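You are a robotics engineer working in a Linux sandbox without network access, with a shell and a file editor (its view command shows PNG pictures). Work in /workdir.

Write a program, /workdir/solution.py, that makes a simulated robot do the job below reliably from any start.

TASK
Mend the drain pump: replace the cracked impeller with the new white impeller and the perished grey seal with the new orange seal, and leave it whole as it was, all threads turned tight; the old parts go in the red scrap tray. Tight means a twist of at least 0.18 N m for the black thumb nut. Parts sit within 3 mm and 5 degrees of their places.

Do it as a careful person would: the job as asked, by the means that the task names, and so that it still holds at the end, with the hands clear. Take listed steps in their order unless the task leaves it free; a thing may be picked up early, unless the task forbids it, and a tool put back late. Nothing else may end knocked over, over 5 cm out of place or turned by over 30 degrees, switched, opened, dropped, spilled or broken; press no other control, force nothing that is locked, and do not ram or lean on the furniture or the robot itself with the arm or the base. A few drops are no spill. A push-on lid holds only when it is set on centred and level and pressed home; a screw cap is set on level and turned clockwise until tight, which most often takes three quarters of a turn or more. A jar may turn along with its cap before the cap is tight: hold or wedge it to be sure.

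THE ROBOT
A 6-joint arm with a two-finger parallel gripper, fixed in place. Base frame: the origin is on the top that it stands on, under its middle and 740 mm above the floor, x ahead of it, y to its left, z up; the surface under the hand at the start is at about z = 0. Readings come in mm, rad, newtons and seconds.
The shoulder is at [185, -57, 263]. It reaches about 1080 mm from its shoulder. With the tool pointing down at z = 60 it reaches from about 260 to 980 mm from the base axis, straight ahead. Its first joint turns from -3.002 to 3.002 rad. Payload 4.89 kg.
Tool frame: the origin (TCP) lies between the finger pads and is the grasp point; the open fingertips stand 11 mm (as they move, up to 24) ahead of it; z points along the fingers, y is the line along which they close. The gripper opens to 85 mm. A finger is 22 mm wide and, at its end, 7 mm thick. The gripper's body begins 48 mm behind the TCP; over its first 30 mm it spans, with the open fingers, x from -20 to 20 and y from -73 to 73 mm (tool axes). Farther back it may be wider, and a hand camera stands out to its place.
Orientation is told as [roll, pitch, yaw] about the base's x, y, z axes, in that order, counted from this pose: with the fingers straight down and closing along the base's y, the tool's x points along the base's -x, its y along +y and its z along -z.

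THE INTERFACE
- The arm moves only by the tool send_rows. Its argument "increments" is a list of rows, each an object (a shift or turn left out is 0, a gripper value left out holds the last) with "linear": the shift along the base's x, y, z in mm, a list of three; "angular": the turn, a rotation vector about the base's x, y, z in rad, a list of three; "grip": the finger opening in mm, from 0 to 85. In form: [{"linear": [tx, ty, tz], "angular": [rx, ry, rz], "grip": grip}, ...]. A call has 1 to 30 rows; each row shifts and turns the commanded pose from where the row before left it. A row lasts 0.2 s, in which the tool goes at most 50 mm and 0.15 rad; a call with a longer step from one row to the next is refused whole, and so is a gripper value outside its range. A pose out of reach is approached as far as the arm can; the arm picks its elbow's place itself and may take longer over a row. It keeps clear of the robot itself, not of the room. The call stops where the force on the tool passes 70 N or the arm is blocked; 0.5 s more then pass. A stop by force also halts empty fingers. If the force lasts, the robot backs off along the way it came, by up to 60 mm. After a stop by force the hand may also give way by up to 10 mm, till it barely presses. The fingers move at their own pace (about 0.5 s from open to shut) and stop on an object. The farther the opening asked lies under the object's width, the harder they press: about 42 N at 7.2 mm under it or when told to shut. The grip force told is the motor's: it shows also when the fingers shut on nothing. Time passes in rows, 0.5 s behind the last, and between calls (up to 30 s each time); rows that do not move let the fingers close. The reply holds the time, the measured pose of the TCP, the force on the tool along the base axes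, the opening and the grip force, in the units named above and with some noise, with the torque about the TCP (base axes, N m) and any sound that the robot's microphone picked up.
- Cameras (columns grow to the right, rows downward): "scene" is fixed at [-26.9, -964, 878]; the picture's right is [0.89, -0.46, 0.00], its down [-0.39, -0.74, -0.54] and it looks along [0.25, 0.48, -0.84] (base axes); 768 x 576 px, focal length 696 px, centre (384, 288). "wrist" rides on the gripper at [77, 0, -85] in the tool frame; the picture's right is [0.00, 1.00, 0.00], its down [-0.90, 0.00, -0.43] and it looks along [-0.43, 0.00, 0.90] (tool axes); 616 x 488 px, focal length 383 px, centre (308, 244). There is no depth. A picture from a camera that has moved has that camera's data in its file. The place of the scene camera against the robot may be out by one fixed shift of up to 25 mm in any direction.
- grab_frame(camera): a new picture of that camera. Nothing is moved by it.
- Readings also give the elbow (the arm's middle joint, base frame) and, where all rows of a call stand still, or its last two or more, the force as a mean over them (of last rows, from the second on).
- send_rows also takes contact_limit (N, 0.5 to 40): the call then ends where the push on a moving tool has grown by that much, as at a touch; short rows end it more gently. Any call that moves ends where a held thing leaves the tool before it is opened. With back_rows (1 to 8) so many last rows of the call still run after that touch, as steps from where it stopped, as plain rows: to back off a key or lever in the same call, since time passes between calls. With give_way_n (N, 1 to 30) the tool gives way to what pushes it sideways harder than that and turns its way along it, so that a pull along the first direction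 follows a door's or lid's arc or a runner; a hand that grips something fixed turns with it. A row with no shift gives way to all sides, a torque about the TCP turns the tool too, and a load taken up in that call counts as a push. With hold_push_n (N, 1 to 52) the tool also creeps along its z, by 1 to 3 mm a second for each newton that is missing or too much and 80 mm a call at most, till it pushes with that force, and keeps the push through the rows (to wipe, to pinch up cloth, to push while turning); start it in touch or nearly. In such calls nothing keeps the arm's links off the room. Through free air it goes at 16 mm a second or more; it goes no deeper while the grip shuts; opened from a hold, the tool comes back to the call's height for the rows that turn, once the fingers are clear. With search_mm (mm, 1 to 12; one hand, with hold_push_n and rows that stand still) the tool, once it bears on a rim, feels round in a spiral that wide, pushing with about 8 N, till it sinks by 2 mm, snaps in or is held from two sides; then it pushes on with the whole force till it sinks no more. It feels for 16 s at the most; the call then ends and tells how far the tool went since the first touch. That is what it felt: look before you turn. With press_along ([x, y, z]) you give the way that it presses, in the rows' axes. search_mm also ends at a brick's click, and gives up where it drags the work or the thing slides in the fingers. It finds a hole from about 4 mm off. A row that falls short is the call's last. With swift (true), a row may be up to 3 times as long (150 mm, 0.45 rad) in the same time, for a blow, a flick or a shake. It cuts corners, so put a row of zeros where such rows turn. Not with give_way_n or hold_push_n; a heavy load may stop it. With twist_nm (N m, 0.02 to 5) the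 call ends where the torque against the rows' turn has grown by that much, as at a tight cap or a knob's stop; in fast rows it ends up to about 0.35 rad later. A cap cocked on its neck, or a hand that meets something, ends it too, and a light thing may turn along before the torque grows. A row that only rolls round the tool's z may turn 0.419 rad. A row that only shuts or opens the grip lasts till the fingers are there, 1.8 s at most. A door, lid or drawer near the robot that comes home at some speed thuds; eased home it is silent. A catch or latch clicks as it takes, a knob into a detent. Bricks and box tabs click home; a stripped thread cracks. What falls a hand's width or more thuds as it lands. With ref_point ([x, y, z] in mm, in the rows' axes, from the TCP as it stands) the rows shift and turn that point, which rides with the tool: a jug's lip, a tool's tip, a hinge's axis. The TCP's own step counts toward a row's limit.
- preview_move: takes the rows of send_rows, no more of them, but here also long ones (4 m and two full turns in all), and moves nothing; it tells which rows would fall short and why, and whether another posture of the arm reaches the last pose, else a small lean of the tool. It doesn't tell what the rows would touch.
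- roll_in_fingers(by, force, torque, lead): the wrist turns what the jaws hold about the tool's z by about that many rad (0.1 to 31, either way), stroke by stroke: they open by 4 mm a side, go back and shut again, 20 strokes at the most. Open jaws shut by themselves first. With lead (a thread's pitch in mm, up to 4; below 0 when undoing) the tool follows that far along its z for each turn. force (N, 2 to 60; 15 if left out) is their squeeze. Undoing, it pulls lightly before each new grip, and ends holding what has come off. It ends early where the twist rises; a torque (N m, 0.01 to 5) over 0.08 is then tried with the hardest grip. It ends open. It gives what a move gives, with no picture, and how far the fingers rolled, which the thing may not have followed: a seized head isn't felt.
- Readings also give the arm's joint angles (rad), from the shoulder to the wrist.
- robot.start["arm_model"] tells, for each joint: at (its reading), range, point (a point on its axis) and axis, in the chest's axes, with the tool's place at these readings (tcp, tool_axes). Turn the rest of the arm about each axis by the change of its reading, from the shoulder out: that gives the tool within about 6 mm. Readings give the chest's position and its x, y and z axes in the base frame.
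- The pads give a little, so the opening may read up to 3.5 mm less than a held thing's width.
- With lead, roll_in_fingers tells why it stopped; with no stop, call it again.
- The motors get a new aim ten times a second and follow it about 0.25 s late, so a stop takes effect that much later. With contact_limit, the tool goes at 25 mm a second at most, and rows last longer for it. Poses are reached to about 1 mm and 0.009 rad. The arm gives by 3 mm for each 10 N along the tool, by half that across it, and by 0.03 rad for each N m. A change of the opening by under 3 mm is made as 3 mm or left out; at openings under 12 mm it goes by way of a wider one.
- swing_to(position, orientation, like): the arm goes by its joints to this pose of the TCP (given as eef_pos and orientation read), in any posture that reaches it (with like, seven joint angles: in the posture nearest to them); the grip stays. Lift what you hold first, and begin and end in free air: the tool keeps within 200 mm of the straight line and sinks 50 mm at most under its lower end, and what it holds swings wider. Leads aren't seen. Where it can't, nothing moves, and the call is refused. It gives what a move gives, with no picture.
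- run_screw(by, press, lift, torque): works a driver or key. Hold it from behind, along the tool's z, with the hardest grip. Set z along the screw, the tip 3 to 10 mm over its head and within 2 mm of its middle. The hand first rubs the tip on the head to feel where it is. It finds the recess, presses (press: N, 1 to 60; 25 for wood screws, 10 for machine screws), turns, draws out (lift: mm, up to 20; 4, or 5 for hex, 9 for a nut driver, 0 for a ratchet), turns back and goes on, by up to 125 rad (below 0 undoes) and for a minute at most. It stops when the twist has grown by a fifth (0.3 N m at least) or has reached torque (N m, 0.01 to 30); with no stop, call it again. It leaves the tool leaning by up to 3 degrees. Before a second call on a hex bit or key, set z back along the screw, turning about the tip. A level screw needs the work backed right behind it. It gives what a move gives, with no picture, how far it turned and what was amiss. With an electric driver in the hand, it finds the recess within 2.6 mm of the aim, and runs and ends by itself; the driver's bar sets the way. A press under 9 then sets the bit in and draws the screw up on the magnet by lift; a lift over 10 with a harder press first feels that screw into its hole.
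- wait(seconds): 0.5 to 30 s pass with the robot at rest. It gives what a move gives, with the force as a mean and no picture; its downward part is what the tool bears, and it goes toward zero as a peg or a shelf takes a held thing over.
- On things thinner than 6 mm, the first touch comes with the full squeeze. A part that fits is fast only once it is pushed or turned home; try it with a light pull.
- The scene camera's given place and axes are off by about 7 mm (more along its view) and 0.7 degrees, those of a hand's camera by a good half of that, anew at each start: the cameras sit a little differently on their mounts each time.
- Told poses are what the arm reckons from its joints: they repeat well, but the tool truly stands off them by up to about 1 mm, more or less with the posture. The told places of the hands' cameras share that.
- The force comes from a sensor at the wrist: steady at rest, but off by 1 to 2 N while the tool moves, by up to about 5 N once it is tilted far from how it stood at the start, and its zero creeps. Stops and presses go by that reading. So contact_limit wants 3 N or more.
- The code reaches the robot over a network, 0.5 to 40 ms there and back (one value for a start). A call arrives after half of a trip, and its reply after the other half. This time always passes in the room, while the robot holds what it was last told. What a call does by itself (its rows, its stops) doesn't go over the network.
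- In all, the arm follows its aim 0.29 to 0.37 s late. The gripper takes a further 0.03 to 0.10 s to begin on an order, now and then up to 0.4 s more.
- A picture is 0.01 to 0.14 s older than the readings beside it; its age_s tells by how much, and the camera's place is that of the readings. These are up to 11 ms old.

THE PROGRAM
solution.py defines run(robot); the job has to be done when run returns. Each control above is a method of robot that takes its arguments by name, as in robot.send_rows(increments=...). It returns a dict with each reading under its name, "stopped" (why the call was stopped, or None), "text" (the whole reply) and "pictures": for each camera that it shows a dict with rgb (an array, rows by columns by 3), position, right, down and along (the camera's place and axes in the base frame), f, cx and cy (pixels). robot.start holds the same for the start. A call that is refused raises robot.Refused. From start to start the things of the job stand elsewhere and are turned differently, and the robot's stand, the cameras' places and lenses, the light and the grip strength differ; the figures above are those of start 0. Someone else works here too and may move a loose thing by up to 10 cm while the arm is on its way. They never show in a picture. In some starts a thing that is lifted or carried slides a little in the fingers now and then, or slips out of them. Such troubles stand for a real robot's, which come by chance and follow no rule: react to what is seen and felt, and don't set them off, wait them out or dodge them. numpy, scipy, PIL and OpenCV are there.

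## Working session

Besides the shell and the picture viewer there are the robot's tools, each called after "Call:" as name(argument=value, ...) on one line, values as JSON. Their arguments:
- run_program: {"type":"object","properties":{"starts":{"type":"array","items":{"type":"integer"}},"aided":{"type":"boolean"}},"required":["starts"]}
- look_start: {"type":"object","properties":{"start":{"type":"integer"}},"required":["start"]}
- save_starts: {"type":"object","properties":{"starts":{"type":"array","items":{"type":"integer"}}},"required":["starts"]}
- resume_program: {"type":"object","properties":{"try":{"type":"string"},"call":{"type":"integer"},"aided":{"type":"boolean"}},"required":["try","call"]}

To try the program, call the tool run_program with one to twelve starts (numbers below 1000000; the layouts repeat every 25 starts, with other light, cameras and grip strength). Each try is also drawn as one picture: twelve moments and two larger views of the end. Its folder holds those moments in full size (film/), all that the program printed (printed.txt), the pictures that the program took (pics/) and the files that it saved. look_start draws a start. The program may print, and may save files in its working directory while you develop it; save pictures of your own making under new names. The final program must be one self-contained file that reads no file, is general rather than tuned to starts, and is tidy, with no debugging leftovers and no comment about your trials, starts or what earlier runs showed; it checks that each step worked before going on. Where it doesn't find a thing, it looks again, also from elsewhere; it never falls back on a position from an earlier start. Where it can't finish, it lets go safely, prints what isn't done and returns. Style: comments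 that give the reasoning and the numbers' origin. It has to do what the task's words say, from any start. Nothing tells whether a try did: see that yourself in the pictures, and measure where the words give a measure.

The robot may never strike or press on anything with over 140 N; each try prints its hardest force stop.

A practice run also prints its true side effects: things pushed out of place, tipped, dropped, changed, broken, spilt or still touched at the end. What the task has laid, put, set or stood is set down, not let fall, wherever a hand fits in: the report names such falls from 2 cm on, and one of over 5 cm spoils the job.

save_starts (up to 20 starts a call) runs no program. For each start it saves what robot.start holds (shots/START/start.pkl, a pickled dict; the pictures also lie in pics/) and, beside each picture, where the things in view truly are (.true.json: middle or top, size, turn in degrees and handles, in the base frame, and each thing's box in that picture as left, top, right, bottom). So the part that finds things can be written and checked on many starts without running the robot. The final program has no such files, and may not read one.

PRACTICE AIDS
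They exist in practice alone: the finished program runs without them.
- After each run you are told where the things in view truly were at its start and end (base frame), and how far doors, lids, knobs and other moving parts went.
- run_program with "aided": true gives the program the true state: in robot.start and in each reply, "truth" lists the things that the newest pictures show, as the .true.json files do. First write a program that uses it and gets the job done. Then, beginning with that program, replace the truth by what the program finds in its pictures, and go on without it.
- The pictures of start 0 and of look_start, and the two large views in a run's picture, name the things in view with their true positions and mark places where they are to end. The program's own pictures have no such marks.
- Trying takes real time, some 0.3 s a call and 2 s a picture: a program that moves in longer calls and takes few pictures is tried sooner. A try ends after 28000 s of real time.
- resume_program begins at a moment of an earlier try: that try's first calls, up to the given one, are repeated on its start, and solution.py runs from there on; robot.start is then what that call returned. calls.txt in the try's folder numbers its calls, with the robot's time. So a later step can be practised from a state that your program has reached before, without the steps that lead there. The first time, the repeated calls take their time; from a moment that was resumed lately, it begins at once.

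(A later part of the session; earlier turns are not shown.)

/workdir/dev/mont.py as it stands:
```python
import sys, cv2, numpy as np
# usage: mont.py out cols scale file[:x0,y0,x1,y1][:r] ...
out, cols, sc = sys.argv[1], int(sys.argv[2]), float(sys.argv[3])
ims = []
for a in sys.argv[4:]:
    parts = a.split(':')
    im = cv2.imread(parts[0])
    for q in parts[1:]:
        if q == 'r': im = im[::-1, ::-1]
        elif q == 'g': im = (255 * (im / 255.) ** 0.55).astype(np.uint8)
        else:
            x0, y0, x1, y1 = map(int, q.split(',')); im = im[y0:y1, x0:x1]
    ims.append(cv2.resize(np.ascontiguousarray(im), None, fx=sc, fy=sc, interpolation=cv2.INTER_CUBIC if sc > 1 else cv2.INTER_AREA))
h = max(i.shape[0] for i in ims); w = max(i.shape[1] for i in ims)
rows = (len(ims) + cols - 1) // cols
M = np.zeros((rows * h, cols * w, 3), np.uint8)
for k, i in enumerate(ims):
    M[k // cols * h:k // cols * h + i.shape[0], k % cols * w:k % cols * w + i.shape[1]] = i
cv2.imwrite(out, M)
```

Call:
run_program(starts=[1,4,6,12,14,22], aided=true)

```text
start 1: the program ran to its end; ended at 42 s after 34 calls; force stops 0; side effects: none; picture: runs/017_start1/film.png
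truly, at the start (base frame, mm): pump motor middle [267.0, -441.0, 70.0], turned -72.0 degrees; new orange seal middle [396.0, -329.0, 15.0], turned 28.0 degrees; grey pump chamber middle [254.0, -445.0, 110.0], turned -72.0 degrees; new white impeller middle [286.0, -195.0, 21.0], turned 70.0 degrees; black thumb nut middle [250.0, -390.0, 126.0], turned -72.0 degrees; black thumb nut middle [284.0, -492.0, 126.0], turned -72.0 degrees; tray top [298.0, -694.0, 13.0], turned -85.0 degrees; drain pump leaflet middle [593.0, -406.0, 133.0], turned -85.0 degrees; pump repair board middle [329.0, -481.0, 5.0], turned -85.0 degrees
truly, at the end (base frame, mm): pump motor middle [267.0, -441.0, 70.0], turned -72.0 degrees; new orange seal middle [396.0, -329.0, 15.0], turned 28.0 degrees; grey pump chamber middle [254.0, -445.0, 110.0], turned -72.0 degrees; new white impeller middle [286.0, -195.0, 21.0], turned 70.0 degrees; black thumb nut middle [250.0, -390.0, 126.0], turned -72.0 degrees; black thumb nut middle [284.0, -492.0, 126.0], turned -72.0 degrees; tray top [298.0, -694.0, 13.0], turned -85.0 degrees; red scrap tray middle [298.0, -694.0, 23.0], turned -85.0 degrees; pump repair board middle [329.0, -481.0, 5.0], turned -85.0 degrees; drain pump leaflet middle [593.0, -406.0, 133.0], turned -85.0 degrees
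wall 9318.137897729874
t=1.3 w1 [458.0, -329.7, 400.5] [ 0.4 -0.2  0.5] [-0.002 -0.     0.   ] j7 -0.956 -0.956 None []
t=6.3 w5 [236.9, -450.8, 419.1] [ 0.7  0.2 -0. ] [0.005 0.    0.003] j7 1.094 1.221 None []
t=12.8 w10 [266.8, -441.3, 259.4] [-0.2 -0.3 -0.6] [ 0.001 -0.003 -0.003] j7 -2.398 -2.398 None []
t=16.1 w13 [266.8, -441.1, 238.7] [-0.2 -0.1 -1.3] [-0.002 -0.002 -0.002] j7 -0.799 -0.799 None []
t=19.4 w16 [266.8, -440.4, 289.6] [-0.2  0.6 -0.4] [-0.002  0.001 -0.   ] j7 0.801 0.8 None []
t=22.6 w19 [266.9, -440.9, 238.6] [-0.1  0.1 -1.4] [ 0.005 -0.    -0.006] j7 2.405 2.406 None []
t=25.1 w21 [236.1, -451.0, 227.9] [ 0.1  0.1 -1.2] [-0.004 -0.001 -0.004] j7 1.1 1.225 None []
t=26.2 w23 [236.1, -450.9, 226.7] [ 0.   0.1 -1.2] [-0.004  0.001 -0.003] j7 1.1 1.225 None []
t=31.7 w26 [285.8, -195.2, 198.7] [-0.2 -0.2 -1.3] [-0.008 -0.005  0.002] j7 -1.494 -1.496 None []
-2.8 {'stopped': None, 'every row is in reach': '', 'pictures': {}}
-2.1 {'stopped': None, 'every row is in reach': '', 'pictures': {}}
-1.4 {'stopped': None, 'every row is in reach': '', 'pictures': {}}
-0.7 {'stopped': None, 'every row is in reach': '', 'pictures': {}}
0.0 {'stopped': None, 'every row is in reach': '', 'pictures': {}}
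0.7 {'stopped': None, 'every row is in reach': '', 'pictures': {}}
1.4 {'stopped': None, 'every row is in reach': '', 'pictures': {}}
2.1 {'stopped': None, 'every row is in reach': '', 'pictures': {}}
2.8 {'stopped': None, 'every row is in reach': '', 'pictures': {}}
t=33.2 w28 [285.9, -194.2, 109.1] [-0.1  0.8 -0.9] [-0.002 -0.001 -0.   ] j7 -1.491 -1.491 None []
t=34.5 w30 [285.4, -193.6, 199.4] [-0.5  0.6 -0.6] [-0.004 -0.001 -0.   ] j7 -1.491 -1.492 None []
t=36.1 w31 [395.5, -328.4, 198.6] [-0.5  0.6 -1.4] [-0.002 -0.001 -0.   ] j7 -1.377 -1.378 None []
t=37.3 w32 [395.6, -328.7, 109.3] [-0.4  0.3 -0.7] [-0.002 -0.001 -0.   ] j7 -1.377 -1.379 None []
t=38.6 w34 [395.6, -328.2, 199.3] [-0.   0.5 -0.7] [-0.004 -0.001 -0.   ] j7 -1.377 -1.378 None []
t=41.3 w36 [297.3, -693.3, 198.9] [-0.7  0.7 -1.1] [-0.002 -0.001 -0.   ] j7 -1.738 -1.739 None []
t=42.3 w37 [297.3, -693.6, 158.8] [-0.7  0.4 -1.2] [-0.002 -0.001 -0.   ] j7 -1.738 -1.739 None []
wall 9355.328484773636

start 4: the program ran to its end; ended at 39 s after 34 calls; force stops 0; side effects: none; picture: runs/017_start4/film.png
truly, at the start (base frame, mm): pump motor middle [224.0, 478.0, 70.0], turned 110.0 degrees; new orange seal middle [212.0, 278.0, 15.0], turned 69.0 degrees; grey pump chamber middle [237.0, 482.0, 110.0], turned 110.0 degrees; new white impeller middle [309.0, 310.0, 21.0], turned -157.0 degrees; black thumb nut middle [243.0, 427.0, 126.0], turned 110.0 degrees; black thumb nut middle [205.0, 528.0, 126.0], turned 110.0 degrees; tray top [285.0, 676.0, 13.0], turned 95.0 degrees
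truly, at the end (base frame, mm): pump motor middle [224.0, 478.0, 70.0], turned 110.0 degrees; new orange seal middle [212.0, 278.0, 15.0], turned 69.0 degrees; grey pump chamber middle [237.0, 482.0, 110.0], turned 110.0 degrees; new white impeller middle [309.0, 310.0, 21.0], turned -157.0 degrees; black thumb nut middle [243.0, 427.0, 126.0], turned 110.0 degrees; black thumb nut middle [205.0, 528.0, 126.0], turned 110.0 degrees; tray top [285.0, 676.0, 13.0], turned 95.0 degrees; red scrap tray middle [285.0, 676.0, 23.0], turned 95.0 degrees; pump repair board middle [255.0, 462.0, 5.0], turned 95.0 degrees; drain pump leaflet middle [-33.0, 460.0, 133.0], turned 95.0 degrees
wall 9317.69622516632
t=1.3 w1 [523.3, 295.8, 400.5] [0.  0.3 0.5] [ 0. -0. -0.] j7 0.321 0.32 None []
t=3.7 w4 [254.4, 488.9, 418.9] [-0.  -0.2 -0.2] [-0.001 -0.002  0.001] j7 0.447 0.525 None []
t=9.0 w7 [223.6, 478.2, 260.4] [-0.4  0.2  0.4] [ 0. -0.  0.] j7 -2.4 -2.399 None []
t=12.2 w10 [223.8, 478.3, 240.2] [-0.2  0.3  0.2] [-0.002  0.002 -0.002] j7 -0.796 -0.797 None []
t=15.5 w13 [223.5, 478.0, 290.5] [-0.5  0.   0.5] [ 0.001 -0.004 -0.004] j7 0.806 0.806 None []
t=18.8 w16 [223.7, 478.3, 240.6] [-0.3  0.3  0.6] [-0.003 -0.002 -0.001] j7 2.403 2.403 None []
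t=22.5 w19 [254.8, 488.6, 229.0] [ 0.2 -0.5 -0.1] [-0.001  0.003 -0.005] j7 0.449 0.528 None []
t=23.6 w21 [254.8, 488.7, 229.1] [0.  0.1 0.1] [-0.001  0.002 -0.005] j7 0.45 0.529 None []
t=28.8 w24 [308.4, 309.9, 200.0] [-0.6 -0.1  0. ] [-0.001 -0.003  0.004] j7 -2.803 -2.802 None []
-2.8 {'stopped': None, 'every row is in reach': '', 'pictures': {}}
-2.1 {'stopped': None, 'every row is in reach': '', 'pictures': {}}
-1.4 {'stopped': None, 'every row is in reach': '', 'pictures': {}}
-0.7 {'stopped': None, 'every row is in reach': '', 'pictures': {}}
0.0 {'stopped': None, 'every row is in reach': '', 'pictures': {}}
0.7 {'stopped': None, 'every row is in reach': '', 'pictures': {}}
1.4 {'stopped': None, 'every row is in reach': '', 'pictures': {}}
2.1 {'stopped': None, 'every row is in reach': '', 'pictures': {}}
2.8 {'stopped': None, 'every row is in reach': '', 'pictures': {}}
t=30.3 w26 [308.9, 310.2, 110.8] [-0.1  0.2  0.8] [-0.002 -0.002  0.003] j7 -2.801 -2.801 None []
t=31.6 w28 [308.7, 309.8, 200.6] [-0.2 -0.4  0.6] [-0.001 -0.003  0.003] j7 -2.801 -2.802 None []
t=33.0 w29 [210.8, 277.8, 199.8] [-1.2 -0.2 -0.2] [-0.002 -0.003 -0.001] j7 -2.85 -2.852 None []
t=34.3 w30 [211.5, 278.3, 110.7] [-0.5  0.3  0.7] [-0.003 -0.001 -0.001] j7 -2.85 -2.852 None []
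t=35.5 w32 [211.1, 278.0, 200.5] [-0.4 -0.3  0.5] [-0.002 -0.003 -0.001] j7 -2.85 -2.852 None []
t=38.4 w34 [284.6, 675.8, 200.2] [-0.4 -0.2  0.2] [-0.003 -0.001 -0.001] j7 -2.428 -2.428 None []
t=39.4 w35 [284.7, 675.7, 160.3] [-0.3 -0.3  0.3] [-0.003 -0.001 -0.001] j7 -2.428 -2.428 None []
wall 9353.610559463501

start 6: the program ran to its end; ended at 36 s after 34 calls; force stops 0; side effects: none; picture: runs/017_start6/film.png
truly, at the start (base frame, mm): pump motor middle [304.0, -432.0, 70.0], turned -133.0 degrees; new orange seal middle [358.0, -267.0, 15.0], turned 151.0 degrees; grey pump chamber middle [294.0, -423.0, 110.0], turned -133.0 degrees; new white impeller middle [218.0, -256.0, 21.0], turned 110.0 degrees; black thumb nut middle [341.0, -392.0, 126.0], turned -133.0 degrees; black thumb nut middle [267.0, -471.0, 126.0], turned -133.0 degrees; tray top [270.0, -693.0, 13.0], turned -91.0 degrees; red scrap tray middle [270.0, -693.0, 23.0], turned -91.0 degrees; pump repair board middle [322.0, -483.0, 5.0], turned -91.0 degrees
truly, at the end (base frame, mm): pump motor middle [304.0, -432.0, 70.0], turned -133.0 degrees; new orange seal middle [358.0, -267.0, 15.0], turned 151.0 degrees; grey pump chamber middle [294.0, -423.0, 110.0], turned -133.0 degrees; new white impeller middle [218.0, -256.0, 21.0], turned 110.0 degrees; black thumb nut middle [341.0, -392.0, 126.0], turned -133.0 degrees; black thumb nut middle [267.0, -471.0, 126.0], turned -133.0 degrees; tray top [270.0, -693.0, 13.0], turned -91.0 degrees; red scrap tray middle [270.0, -693.0, 23.0], turned -91.0 degrees; pump repair board middle [322.0, -483.0, 5.0], turned -91.0 degrees; drain pump leaflet middle [595.0, -440.0, 133.0], turned -91.0 degrees
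wall 9331.772867918015
t=1.1 w1 [250.9, -585.9, 400.2] [-0.2  0.1  0.2] [0. 0. 0.] j7 -1.477 -1.477 None []
t=3.3 w3 [327.0, -453.7, 419.1] [-0.7  0.4 -0. ] [ 0.     0.003 -0.003] j7 -0.414 -0.487 None []
t=7.0 w5 [303.5, -432.4, 258.9] [-0.5 -0.4 -1.1] [-0.     0.    -0.002] j7 -2.4 -2.399 None []
t=10.2 w8 [303.6, -432.1, 238.9] [-0.4 -0.1 -1.1] [-0.     0.    -0.001] j7 -0.801 -0.8 None []
t=13.5 w10 [303.4, -431.7, 289.4] [-0.6  0.3 -0.6] [-0.002 -0.003  0.001] j7 0.798 0.797 None []
t=16.8 w13 [303.5, -432.3, 239.2] [-0.5 -0.3 -0.8] [ 0.003  0.001 -0.   ] j7 2.398 2.399 None []
t=22.1 w17 [327.8, -453.8, 228.1] [-0.   0.4 -1. ] [ 0.003  0.001 -0.002] j7 -0.414 -0.486 None []
t=23.1 w18 [327.7, -453.8, 226.7] [-0.1  0.  -1.4] [ 0.004  0.002 -0.004] j7 -0.414 -0.484 None []
t=25.0 w20 [217.3, -255.5, 199.3] [-0.7  0.5 -0.7] [ 0.    -0.003 -0.002] j7 -0.731 -0.731 None []
-2.8 {'stopped': None, 'every row is in reach': '', 'pictures': {}}
-2.1 {'stopped': None, 'every row is in reach': '', 'pictures': {}}
-1.4 {'stopped': None, 'every row is in reach': '', 'pictures': {}}
-0.7 {'stopped': None, 'every row is in reach': '', 'pictures': {}}
0.0 {'stopped': None, 'every row is in reach': '', 'pictures': {}}
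0.7 {'stopped': None, 'every row is in reach': '', 'pictures': {}}
1.4 {'stopped': None, 'every row is in reach': '', 'pictures': {}}
2.1 {'stopped': None, 'every row is in reach': '', 'pictures': {}}
2.8 {'stopped': None, 'every row is in reach': '', 'pictures': {}}
t=26.2 w22 [217.7, -255.3, 109.1] [-0.3  0.7 -0.9] [ 0.003  0.    -0.002] j7 -0.73 -0.728 None []
t=27.5 w23 [217.5, -254.7, 198.9] [-0.2  0.6 -1.1] [ 0.003  0.    -0.002] j7 -0.73 -0.729 None []
t=29.2 w25 [357.8, -266.5, 198.4] [-0.2  0.5 -1.6] [ 0.003  0.    -0.002] j7 -0.319 -0.32 None []
t=30.4 w26 [357.5, -266.8, 109.0] [-0.5  0.2 -1. ] [ 0.003  0.    -0.002] j7 -0.321 -0.321 None []
t=31.7 w27 [357.1, -266.3, 199.2] [-0.4  0.5 -0.8] [ 0.001 -0.001 -0.002] j7 -0.323 -0.322 None []
t=34.7 w29 [269.3, -692.6, 199.4] [-0.7  0.4 -0.6] [ 0.004 -0.001 -0.002] j7 -0.712 -0.712 None []
t=35.7 w30 [269.5, -692.3, 158.9] [-0.5  0.7 -1.1] [ 0.004 -0.001 -0.002] j7 -0.712 -0.712 None []
wall 9361.6820063591

start 12: the program ran to its end; ended at 41 s after 34 calls; force stops 0; side effects: none; picture: runs/017_start12/film.png
truly, at the start (base frame, mm): pump motor middle [260.0, -481.0, 70.0], turned 105.0 degrees; new orange seal middle [129.0, -652.0, 15.0], turned -85.0 degrees; grey pump chamber middle [273.0, -477.0, 110.0], turned 105.0 degrees; new white impeller middle [380.0, -464.0, 21.0], turned 71.0 degrees; black thumb nut middle [273.0, -533.0, 126.0], turned 105.0 degrees; black thumb nut middle [246.0, -429.0, 126.0], turned 105.0 degrees; cracked impeller middle [260.0, -481.0, 100.0], turned 105.0 degrees; tray top [302.0, -238.0, 13.0], turned 89.0 degrees; pump repair board middle [250.0, -448.0, 5.0], turned 89.0 degrees; red scrap tray middle [302.0, -238.0, 23.0],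 turned 89.0 degrees; drain pump leaflet middle [-24.0, -467.0, 133.0], turned 89.0 degrees
truly, at the end (base frame, mm): pump motor middle [260.0, -481.0, 70.0], turned 105.0 degrees; new orange seal middle [129.0, -652.0, 15.0], turned -85.0 degrees; grey pump chamber middle [273.0, -477.0, 110.0], turned 105.0 degrees; new white impeller middle [380.0, -464.0, 21.0], turned 71.0 degrees; black thumb nut middle [273.0, -533.0, 126.0], turned 105.0 degrees; black thumb nut middle [246.0, -429.0, 126.0], turned 105.0 degrees; tray top [302.0, -238.0, 13.0], turned 89.0 degrees; red scrap tray middle [302.0, -238.0, 23.0], turned 89.0 degrees; pump repair board middle [250.0, -448.0, 5.0], turned 89.0 degrees; drain pump leaflet middle [-24.0, -467.0, 133.0], turned 89.0 degrees
wall 9332.667560338974
t=1.1 w1 [275.5, -371.7, 400.3] [0.  0.3 0.3] [0. 0. 0.] j7 -1.363 -1.363 None []
t=6.2 w4 [228.5, -489.1, 418.7] [-0.2  0.3 -0.4] [ 0.003 -0.003 -0.   ] j7 1.14 1.259 None []
t=12.8 w9 [260.0, -480.7, 259.5] [ 0.   0.3 -0.5] [-0.001  0.003 -0.003] j7 -2.395 -2.396 None []
t=16.1 w12 [260.1, -480.4, 238.7] [ 0.1  0.6 -1.3] [ 0.003  0.003 -0.004] j7 -0.796 -0.795 None []
t=19.5 w15 [259.4, -480.3, 288.9] [-0.6  0.7 -1.1] [-0.003 -0.     0.   ] j7 0.799 0.799 None []
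t=22.8 w18 [259.5, -480.7, 239.2] [-0.5  0.3 -0.8] [-0.001 -0.002 -0.006] j7 2.403 2.405 None []
t=25.4 w21 [228.4, -489.5, 227.8] [-0.2 -0.1 -1.3] [-0.001 -0.003 -0.004] j7 1.143 1.263 None []
t=26.5 w22 [228.3, -489.4, 226.8] [-0.1  0.1 -1. ] [-0.001 -0.002 -0.004] j7 1.145 1.263 None []
t=28.4 w24 [380.1, -463.3, 198.9] [ 0.1  0.7 -1.1] [ 0.002  0.001 -0.003] j7 1.677 1.676 None []
-2.8 {'stopped': None, 'every row is in reach': '', 'pictures': {}}
-2.1 {'stopped': None, 'every row is in reach': '', 'pictures': {}}
-1.4 {'stopped': None, 'every row is in reach': '', 'pictures': {}}
-0.7 {'stopped': None, 'every row is in reach': '', 'pictures': {}}
0.0 {'stopped': None, 'every row is in reach': '', 'pictures': {}}
0.7 {'stopped': None, 'every row is in reach': '', 'pictures': {}}
1.4 {'stopped': None, 'every row is in reach': '', 'pictures': {}}
2.1 {'stopped': None, 'every row is in reach': '', 'pictures': {}}
2.8 {'stopped': None, 'every row is in reach': '', 'pictures': {}}
t=29.9 w26 [379.8, -463.2, 108.8] [-0.2  0.8 -1.2] [ 0.004 -0.001 -0.005] j7 1.677 1.677 None []
t=31.2 w27 [379.2, -462.7, 198.6] [-0.6  0.5 -1.4] [ 0.002 -0.001 -0.003] j7 1.676 1.675 None []
t=33.7 w29 [128.8, -652.1, 198.6] [-0.2 -0.1 -1.4] [ 0.002 -0.001 -0.003] j7 1.213 1.211 None []
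t=35.0 w30 [128.8, -651.6, 108.8] [-0.2  0.4 -1.2] [ 0.002 -0.001 -0.005] j7 1.213 1.213 None []
t=36.3 w31 [128.7, -651.7, 198.6] [-0.1 -0.1 -1.4] [ 0.002 -0.001 -0.003] j7 1.213 1.211 None []
t=39.6 w33 [301.8, -238.2, 198.4] [-0.2 -0.2 -1.6] [ 0.002 -0.001 -0.003] j7 1.698 1.698 None []
t=40.7 w34 [301.4, -237.8, 158.7] [-0.6  0.2 -1.3] [ 0.002 -0.001 -0.003] j7 1.698 1.697 None []
wall 9367.05278635025

start 14: the program ran to its end; ended at 38 s after 34 calls; force stops 0; side effects: none; picture: runs/017_start14/film.png
truly, at the start (base frame, mm): pump motor middle [536.0, -176.0, 70.0], turned -58.0 degrees; new orange seal middle [490.0, -13.0, 15.0], turned -125.0 degrees; grey pump chamber middle [525.0, -183.0, 110.0], turned -58.0 degrees; new white impeller middle [281.0, -46.0, 21.0], turned -113.0 degrees; black thumb nut middle [508.0, -131.0, 126.0], turned -58.0 degrees; black thumb nut middle [565.0, -222.0, 126.0], turned -58.0 degrees; tray top [431.0, -337.0, 13.0], turned 171.0 degrees; red scrap tray middle [431.0, -337.0, 23.0], turned 171.0 degrees
truly, at the end (base frame, mm): pump motor middle [536.0, -176.0, 70.0], turned -58.0 degrees; new orange seal middle [490.0, -13.0, 15.0], turned -125.0 degrees; grey pump chamber middle [525.0, -183.0, 110.0], turned -58.0 degrees; new white impeller middle [281.0, -46.0, 21.0], turned -113.0 degrees; black thumb nut middle [508.0, -131.0, 126.0], turned -58.0 degrees; black thumb nut middle [565.0, -222.0, 126.0], turned -58.0 degrees; tray top [431.0, -337.0, 13.0], turned 171.0 degrees; red scrap tray middle [431.0, -337.0, 23.0], turned 171.0 degrees; pump repair board middle [508.0, -218.0, 5.0], turned -48.0 degrees; drain pump leaflet middle [702.0, -7.0, 133.0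], turned -50.0 degrees
ody; short by 104.0 mm and 0.0 rad; another posture of the arm reaches the last pose)", 'pictures': {}}
-2.1 {'stopped': None, 'would fall short': "row 2 (row 2: the arm would meet the robot's body; short by 104.0 mm and 0.0 rad; another posture of the arm reaches the last pose)", 'pictures': {}}
-1.4 {'stopped': None, 'would fall short': "row 2 (row 2: the arm would meet the robot's body; short by 104.0 mm and 0.0 rad; another posture of the arm reaches the last pose)", 'pictures': {}}
-0.7 {'stopped': None, 'would fall short': "row 2 (row 2: the arm would meet the robot's body; short by 104.0 mm and 0.0 rad; another posture of the arm reaches the last pose)", 'pictures': {}}
0.0 {'stopped': None, 'would fall short': "row 2 (row 2: the arm would meet the robot's body; short by 129.0 mm and 0.0 rad; no clear posture reaches the last pose from here; it does with the tool turned by [0.017, 0.262, 0.0] rad about the base axes)", 'pictures': {}}
0.7 {'stopped': None, 'would fall short': "row 2 (row 2: the arm would meet the robot's body; short by 104.0 mm and 0.0 rad; another posture of the arm reaches the last pose)", 'pictures': {}}
1.4 {'stopped': None, 'would fall short': "row 2 (row 2: the arm would meet the robot's body; short by 104.0 mm and 0.0 rad; another posture of the arm reaches the last pose)", 'pictures': {}}
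2.1 {'stopped': None, 'would fall short': "row 2 (row 2: the arm would meet the robot's body; short by 104.0 mm and 0.0 rad; another posture of the arm reaches the last pose)", 'pictures': {}}
2.8 {'stopped': None, 'would fall short': "row 2 (row 2: the arm would meet the robot's body; short by 104.0 mm and 0.0 rad; another posture of the arm reaches the last pose)", 'pictures': {}}
t=28.2 w27 [282.2, -46.1, 151.2] [ 1.2 -0.1 41.2] [0.002 0.001 0.001] j7 -1.396 -1.396 None ["row 2 (row 2: the arm would meet the robot's body; short by 41.0 mm and 0.0 rad)"]
t=29.6 w28 [281.7, -45.6, 200.4] [-0.5  0.5  0.4] [ 0.  0. -0.] j7 -1.396 -1.397 None []
t=31.5 w30 [489.5, -12.5, 199.8] [-0.5  0.5 -0.2] [0.002 0.001 0.001] j7 -0.906 -0.907 None []
t=32.8 w31 [489.3, -12.6, 110.2] [-0.7  0.4  0.2] [0.002 0.001 0.001] j7 -0.908 -0.907 None []
t=34.2 w33 [488.5, -12.9, 199.9] [-0.8 -0.3 -0.1] [ 0.    -0.     0.001] j7 -0.908 -0.908 None []
t=36.7 w35 [430.5, -336.8, 199.9] [-0.5  0.2 -0.1] [ 0.003 -0.001  0.001] j7 -1.569 -1.569 None []
t=37.9 w36 [430.6, -336.8, 160.0] [-0.4  0.2  0. ] [0.002 0.001 0.001] j7 -1.569 -1.568 None []
wall 9354.150340557098

start 22: the program ran to its end; ended at 36 s after 34 calls; force stops 0; side effects: none; picture: runs/017_start22/film.png
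truly, at the start (base frame, mm): pump motor middle [352.0, -441.0, 70.0], turned -137.0 degrees; new orange seal middle [342.0, -235.0, 15.0], turned 11.0 degrees; grey pump chamber middle [343.0, -431.0, 110.0], turned -137.0 degrees; new white impeller middle [202.0, -406.0, 21.0], turned 112.0 degrees; black thumb nut middle [391.0, -404.0, 126.0], turned -137.0 degrees; black thumb nut middle [313.0, -478.0, 126.0], turned -137.0 degrees; tray top [301.0, -668.0, 13.0], turned -85.0 degrees; red scrap tray middle [301.0, -668.0, 23.0], turned -85.0 degrees
truly, at the end (base frame, mm): pump motor middle [352.0, -441.0, 70.0], turned -137.0 degrees; grey pump chamber middle [343.0, -431.0, 110.0], turned -137.0 degrees; new white impeller middle [202.0, -406.0, 21.0], turned 112.0 degrees; black thumb nut middle [313.0, -478.0, 126.0], turned -137.0 degrees; tray top [301.0, -668.0, 13.0], turned -85.0 degrees; red scrap tray middle [301.0, -668.0, 23.0], turned -85.0 degrees; pump repair board middle [331.0, -455.0, 5.0], turned -85.0 degrees; drain pump leaflet middle [609.0, -371.0, 133.0], turned -86.0 degrees
wall 9317.691813468933
t=1.3 w1 [23.9, -548.3, 400.4] [0.3 0.4 0.4] [-0.002  0.     0.   ] j7 -1.883 -1.883 None []
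t=3.7 w3 [374.2, -463.7, 418.8] [ 0.1  1.  -0.3] [-0.007  0.005  0.004] j7 -0.302 -0.36 None []
t=7.6 w7 [351.6, -440.5, 260.2] [-0.4  0.5  0.2] [-0.     0.    -0.003] j7 -2.398 -2.398 None []
t=10.8 w10 [351.3, -440.8, 239.7] [-0.7  0.2 -0.3] [ 0.001  0.002 -0.005] j7 -0.796 -0.796 None []
t=14.1 w13 [351.5, -440.7, 290.3] [-0.5  0.3  0.3] [-0.001  0.004 -0.004] j7 0.805 0.804 None []
t=17.4 w16 [351.4, -440.8, 239.7] [-0.6  0.2 -0.3] [0.004 0.    0.   ] j7 2.398 2.399 None []
t=22.4 w20 [374.3, -463.9, 229.5] [0.1 0.9 0.4] [ 0.001  0.001 -0.002] j7 -0.302 -0.356 None []
t=23.5 w22 [374.6, -462.9, 229.2] [ 0.3  1.  -0.3] [ 0.001  0.001 -0.003] j7 -0.3 -0.354 None []
t=25.4 w23 [202.2, -405.1, 200.2] [0.2 0.9 0.2] [-0.     0.     0.001] j7 -0.731 -0.732 None []
-2.8 {'stopped': None, 'every row is in reach': '', 'pictures': {}}
-2.1 {'stopped': None, 'every row is in reach': '', 'pictures': {}}
-1.4 {'stopped': None, 'every row is in reach': '', 'pictures': {}}
-0.7 {'stopped': None, 'every row is in reach': '', 'pictures': {}}
0.0 {'stopped': None, 'every row is in reach': '', 'pictures': {}}
0.7 {'stopped': None, 'every row is in reach': '', 'pictures': {}}
1.4 {'stopped': None, 'every row is in reach': '', 'pictures': {}}
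2.1 {'stopped': None, 'every row is in reach': '', 'pictures': {}}
2.8 {'stopped': None, 'every row is in reach': '', 'pictures': {}}
t=26.7 w25 [202.1, -404.6, 109.7] [ 0.1  1.4 -0.3] [0.001 0.001 0.001] j7 -0.731 -0.732 None []
t=28.0 w27 [202.7, -403.5, 200.3] [0.6 1.1 0.3] [0.001 0.001 0.001] j7 -0.73 -0.73 None []
t=29.8 w29 [342.2, -233.4, 200.1] [0.2 1.6 0.1] [0.    0.003 0.001] j7 -0.246 -0.246 None []
t=31.1 w29 [341.9, -233.9, 110.2] [-0.1  1.1  0.2] [0.001 0.001 0.001] j7 -0.248 -0.248 None []
t=32.3 w31 [341.9, -232.4, 200.2] [0.  1.5 0.2] [0.001 0.001 0.001] j7 -0.246 -0.246 None []
t=35.4 w34 [300.7, -667.3, 200.0] [-0.3  0.7  0. ] [ 0.003 -0.     0.   ] j7 -0.595 -0.595 None []
t=36.4 w35 [301.4, -666.9, 160.3] [0.4 1.1 0.3] [0.001 0.001 0.001] j7 -0.595 -0.595 None []
wall 9352.647319555283
```

```bash
cd /workdir; grep -H wall runs/0*_start*/printed.txt; cat runs/*_start14/printed.txt | cut -c1-420
```

```text
runs/009_start0/printed.txt:DROPPED; wall
runs/017_start1/printed.txt:wall 9318.137897729874
runs/017_start1/printed.txt:wall 9355.328484773636
runs/017_start12/printed.txt:wall 9332.667560338974
runs/017_start12/printed.txt:wall 9367.05278635025
runs/017_start14/printed.txt:wall 9317.692205429077
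runs/017_start14/printed.txt:wall 9354.150340557098
runs/017_start22/printed.txt:wall 9317.691813468933
runs/017_start22/printed.txt:wall 9352.647319555283
runs/017_start4/printed.txt:wall 9317.69622516632
runs/017_start4/printed.txt:wall 9353.610559463501
runs/017_start6/printed.txt:wall 9331.772867918015
runs/017_start6/printed.txt:wall 9361.6820063591
wall 9317.692205429077
t=1.1 w1 [346.6, -491.9, 400.1] [-0.1 -0.1  0.1] [0. 0. 0.] j7 -1.281 -1.283 None []
t=3.9 w3 [563.0, -158.7, 419.0] [-0.4  0.2 -0.1] [-0.005  0.001 -0.004] j7 -0.901 -1.015 None []
t=6.8 w6 [536.0, -176.1, 260.3] [ 0.  -0.1  0.3] [ 0.    -0.002 -0.004] j7 -2.398 -2.397 None []
t=10.2 w9 [536.1, -176.1, 240.0] [ 0.1 -0.1  0. ] [-0.     0.     0.001] j7 -0.801 -0.801 None []
t=13.6 w12 [535.6, -175.8, 290.7] [-0.4  0.2  0.7] [ 0.    -0.002  0.   ] j7 0.799 0.799 None []
t=17.0 w15 [536.2, -176.0, 239.9] [ 0.2  0.  -0.1] [ 0.002  0.002 -0.002] j7 2.402 2.402 None []
t=23.2 w20 [564.2, -159.0, 230.0] [ 0.6 -0.3  0.9] [ 0.001  0.005 -0.   ] j7 -0.908 -1.019 None []
t=24.4 w22 [565.5, -159.0, 229.9] [ 1.3 -0.  -0.1] [ 0.001  0.004 -0.002] j7 -0.906 -1.017 None []
t=26.7 w24 [282.0, -45.5, 200.1] [1.  0.5 0.1] [-0.004  0.001  0.001] j7 -1.389 -1.392 None []
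-2.8 {'stopped': None, 'would fall short': "row 2 (row 2: the arm would meet the robot's body; short by 104.0 mm and 0.0 rad; another posture of the arm reaches the last pose)", 'pictures': {}}
-2.1 {'stopped': None, 'would fall short': "row 2 (row 2: the arm would meet the robot's body; short by 104.0 mm and 0.0 rad; another posture of the arm reaches the last pose)", 'pictures': {}}
-1.4 {'stopped': None, 'would fall short': "row 2 (row 2: the arm would meet the robot's body; short by 104.0 mm and 0.0 rad; another posture of the arm reaches the last pose)", 'pictures': {}}
-0.7 {'stopped': None, 'would fall short': "row 2 (row 2: the arm would meet the robot's body; short by 104.0 mm and 0.0 rad; another posture of the arm reaches the last pose)", 'pictures': {}}
0.0 {'stopped': None, 'would fall short': "row 2 (row 2: the arm would meet the robot's body; short by 129.0 mm and 0.0 rad; no clear posture reaches the last pose from here; it does with the tool turned by [0.017, 0.262, 0.0] rad about the base axes)", 'pictures': {}}
0.7 {'stopped': None, 'would fall short': "row 2 (row 2: the arm would meet the robot's body; short by 104.0 mm and 0.0 rad; another posture of the arm reaches the last pose)", 'pictures': {}}
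1.4 {'stopped': None, 'would fall short': "row 2 (row 2: the arm would meet the robot's body; short by 104.0 mm and 0.0 rad; another posture of the arm reaches the last pose)", 'pictures': {}}
2.1 {'stopped': None, 'would fall short': "row 2 (row 2: the arm would meet the robot's body; short by 104.0 mm and 0.0 rad; another posture of the arm reaches the last pose)", 'pictures': {}}
2.8 {'stopped': None, 'would fall short': "row 2 (row 2: the arm would meet the robot's body; short by 104.0 mm and 0.0 rad; another posture of the arm reaches the last pose)", 'pictures': {}}
t=28.2 w27 [282.2, -46.1, 151.2] [ 1.2 -0.1 41.2] [0.002 0.001 0.001] j7 -1.396 -1.396 None ["row 2 (row 2: the arm would meet the robot's body; short by 41.0 mm and 0.0 rad)"]
t=29.6 w28 [281.7, -45.6, 200.4] [-0.5  0.5  0.4] [ 0.  0. -0.] j7 -1.396 -1.397 None []
t=31.5 w30 [489.5, -12.5, 199.8] [-0.5  0.5 -0.2] [0.002 0.001 0.001] j7 -0.906 -0.907 None []
t=32.8 w31 [489.3, -12.6, 110.2] [-0.7  0.4  0.2] [0.002 0.001 0.001] j7 -0.908 -0.907 None []
t=34.2 w33 [488.5, -12.9, 199.9] [-0.8 -0.3 -0.1] [ 0.    -0.     0.001] j7 -0.908 -0.908 None []
t=36.7 w35 [430.5, -336.8, 199.9] [-0.5  0.2 -0.1] [ 0.003 -0.001  0.001] j7 -1.569 -1.569 None []
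t=37.9 w36 [430.6, -336.8, 160.0] [-0.4  0.2  0. ] [0.002 0.001 0.001] j7 -1.569 -1.568 None []
wall 9354.150340557098
```

```bash
cd /workdir; python3 dev/mont.py /tmp/m.png 3 0.85 $(for i in 1 4 6 12 14 22; do echo runs/017_start$i/over.png; done) runs/017_start6/cal0.png runs/017_start4/cal1.png runs/017_start22/cal2.png
```

```text
(no output)
```

View /tmp/m.png

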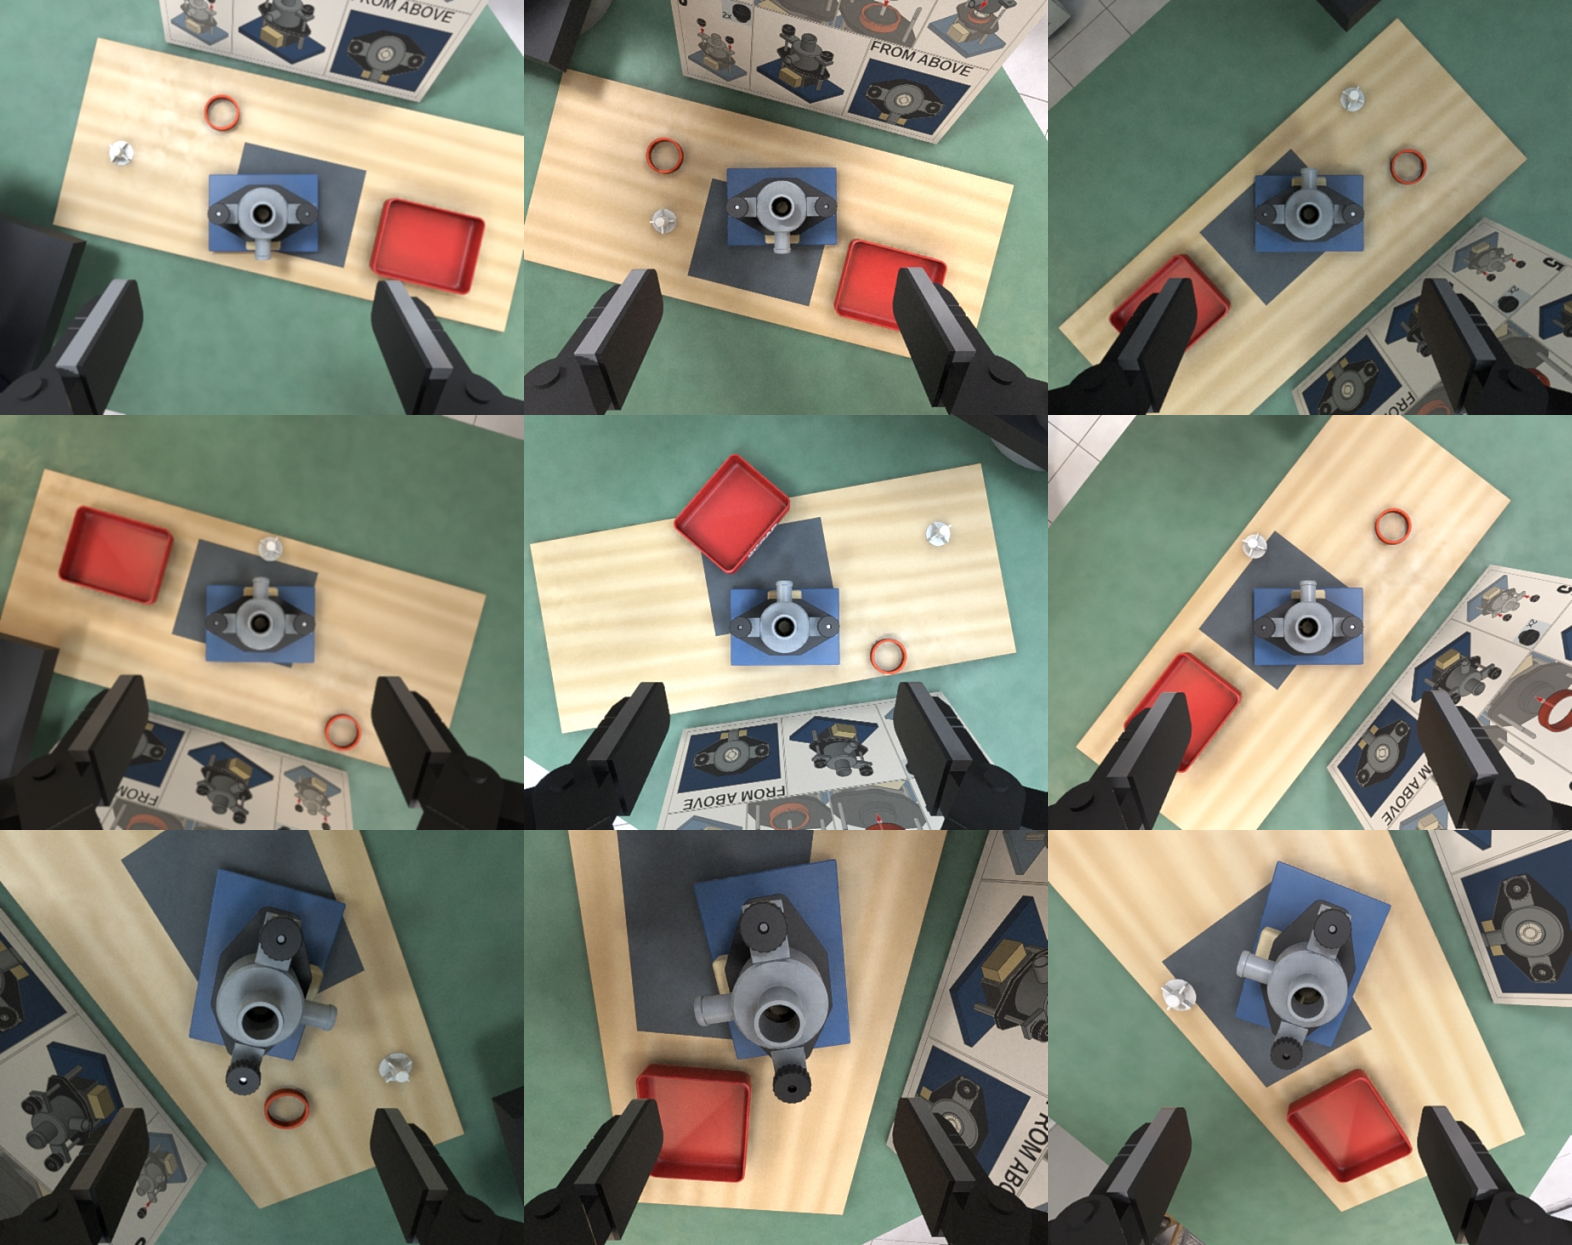

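```bash
cd /workdir; python3 dev/mont.py /tmp/m.png 2 2.2 runs/017_start1/cal4.png:130,110,490,400:g runs/004_start0/obl2.png:120,50,480,350:g runs/007_start0/ch0.png:110,60,470,350:g runs/010_start0/k0.png:110,90,470,430:g
```

```text
(no output)
```

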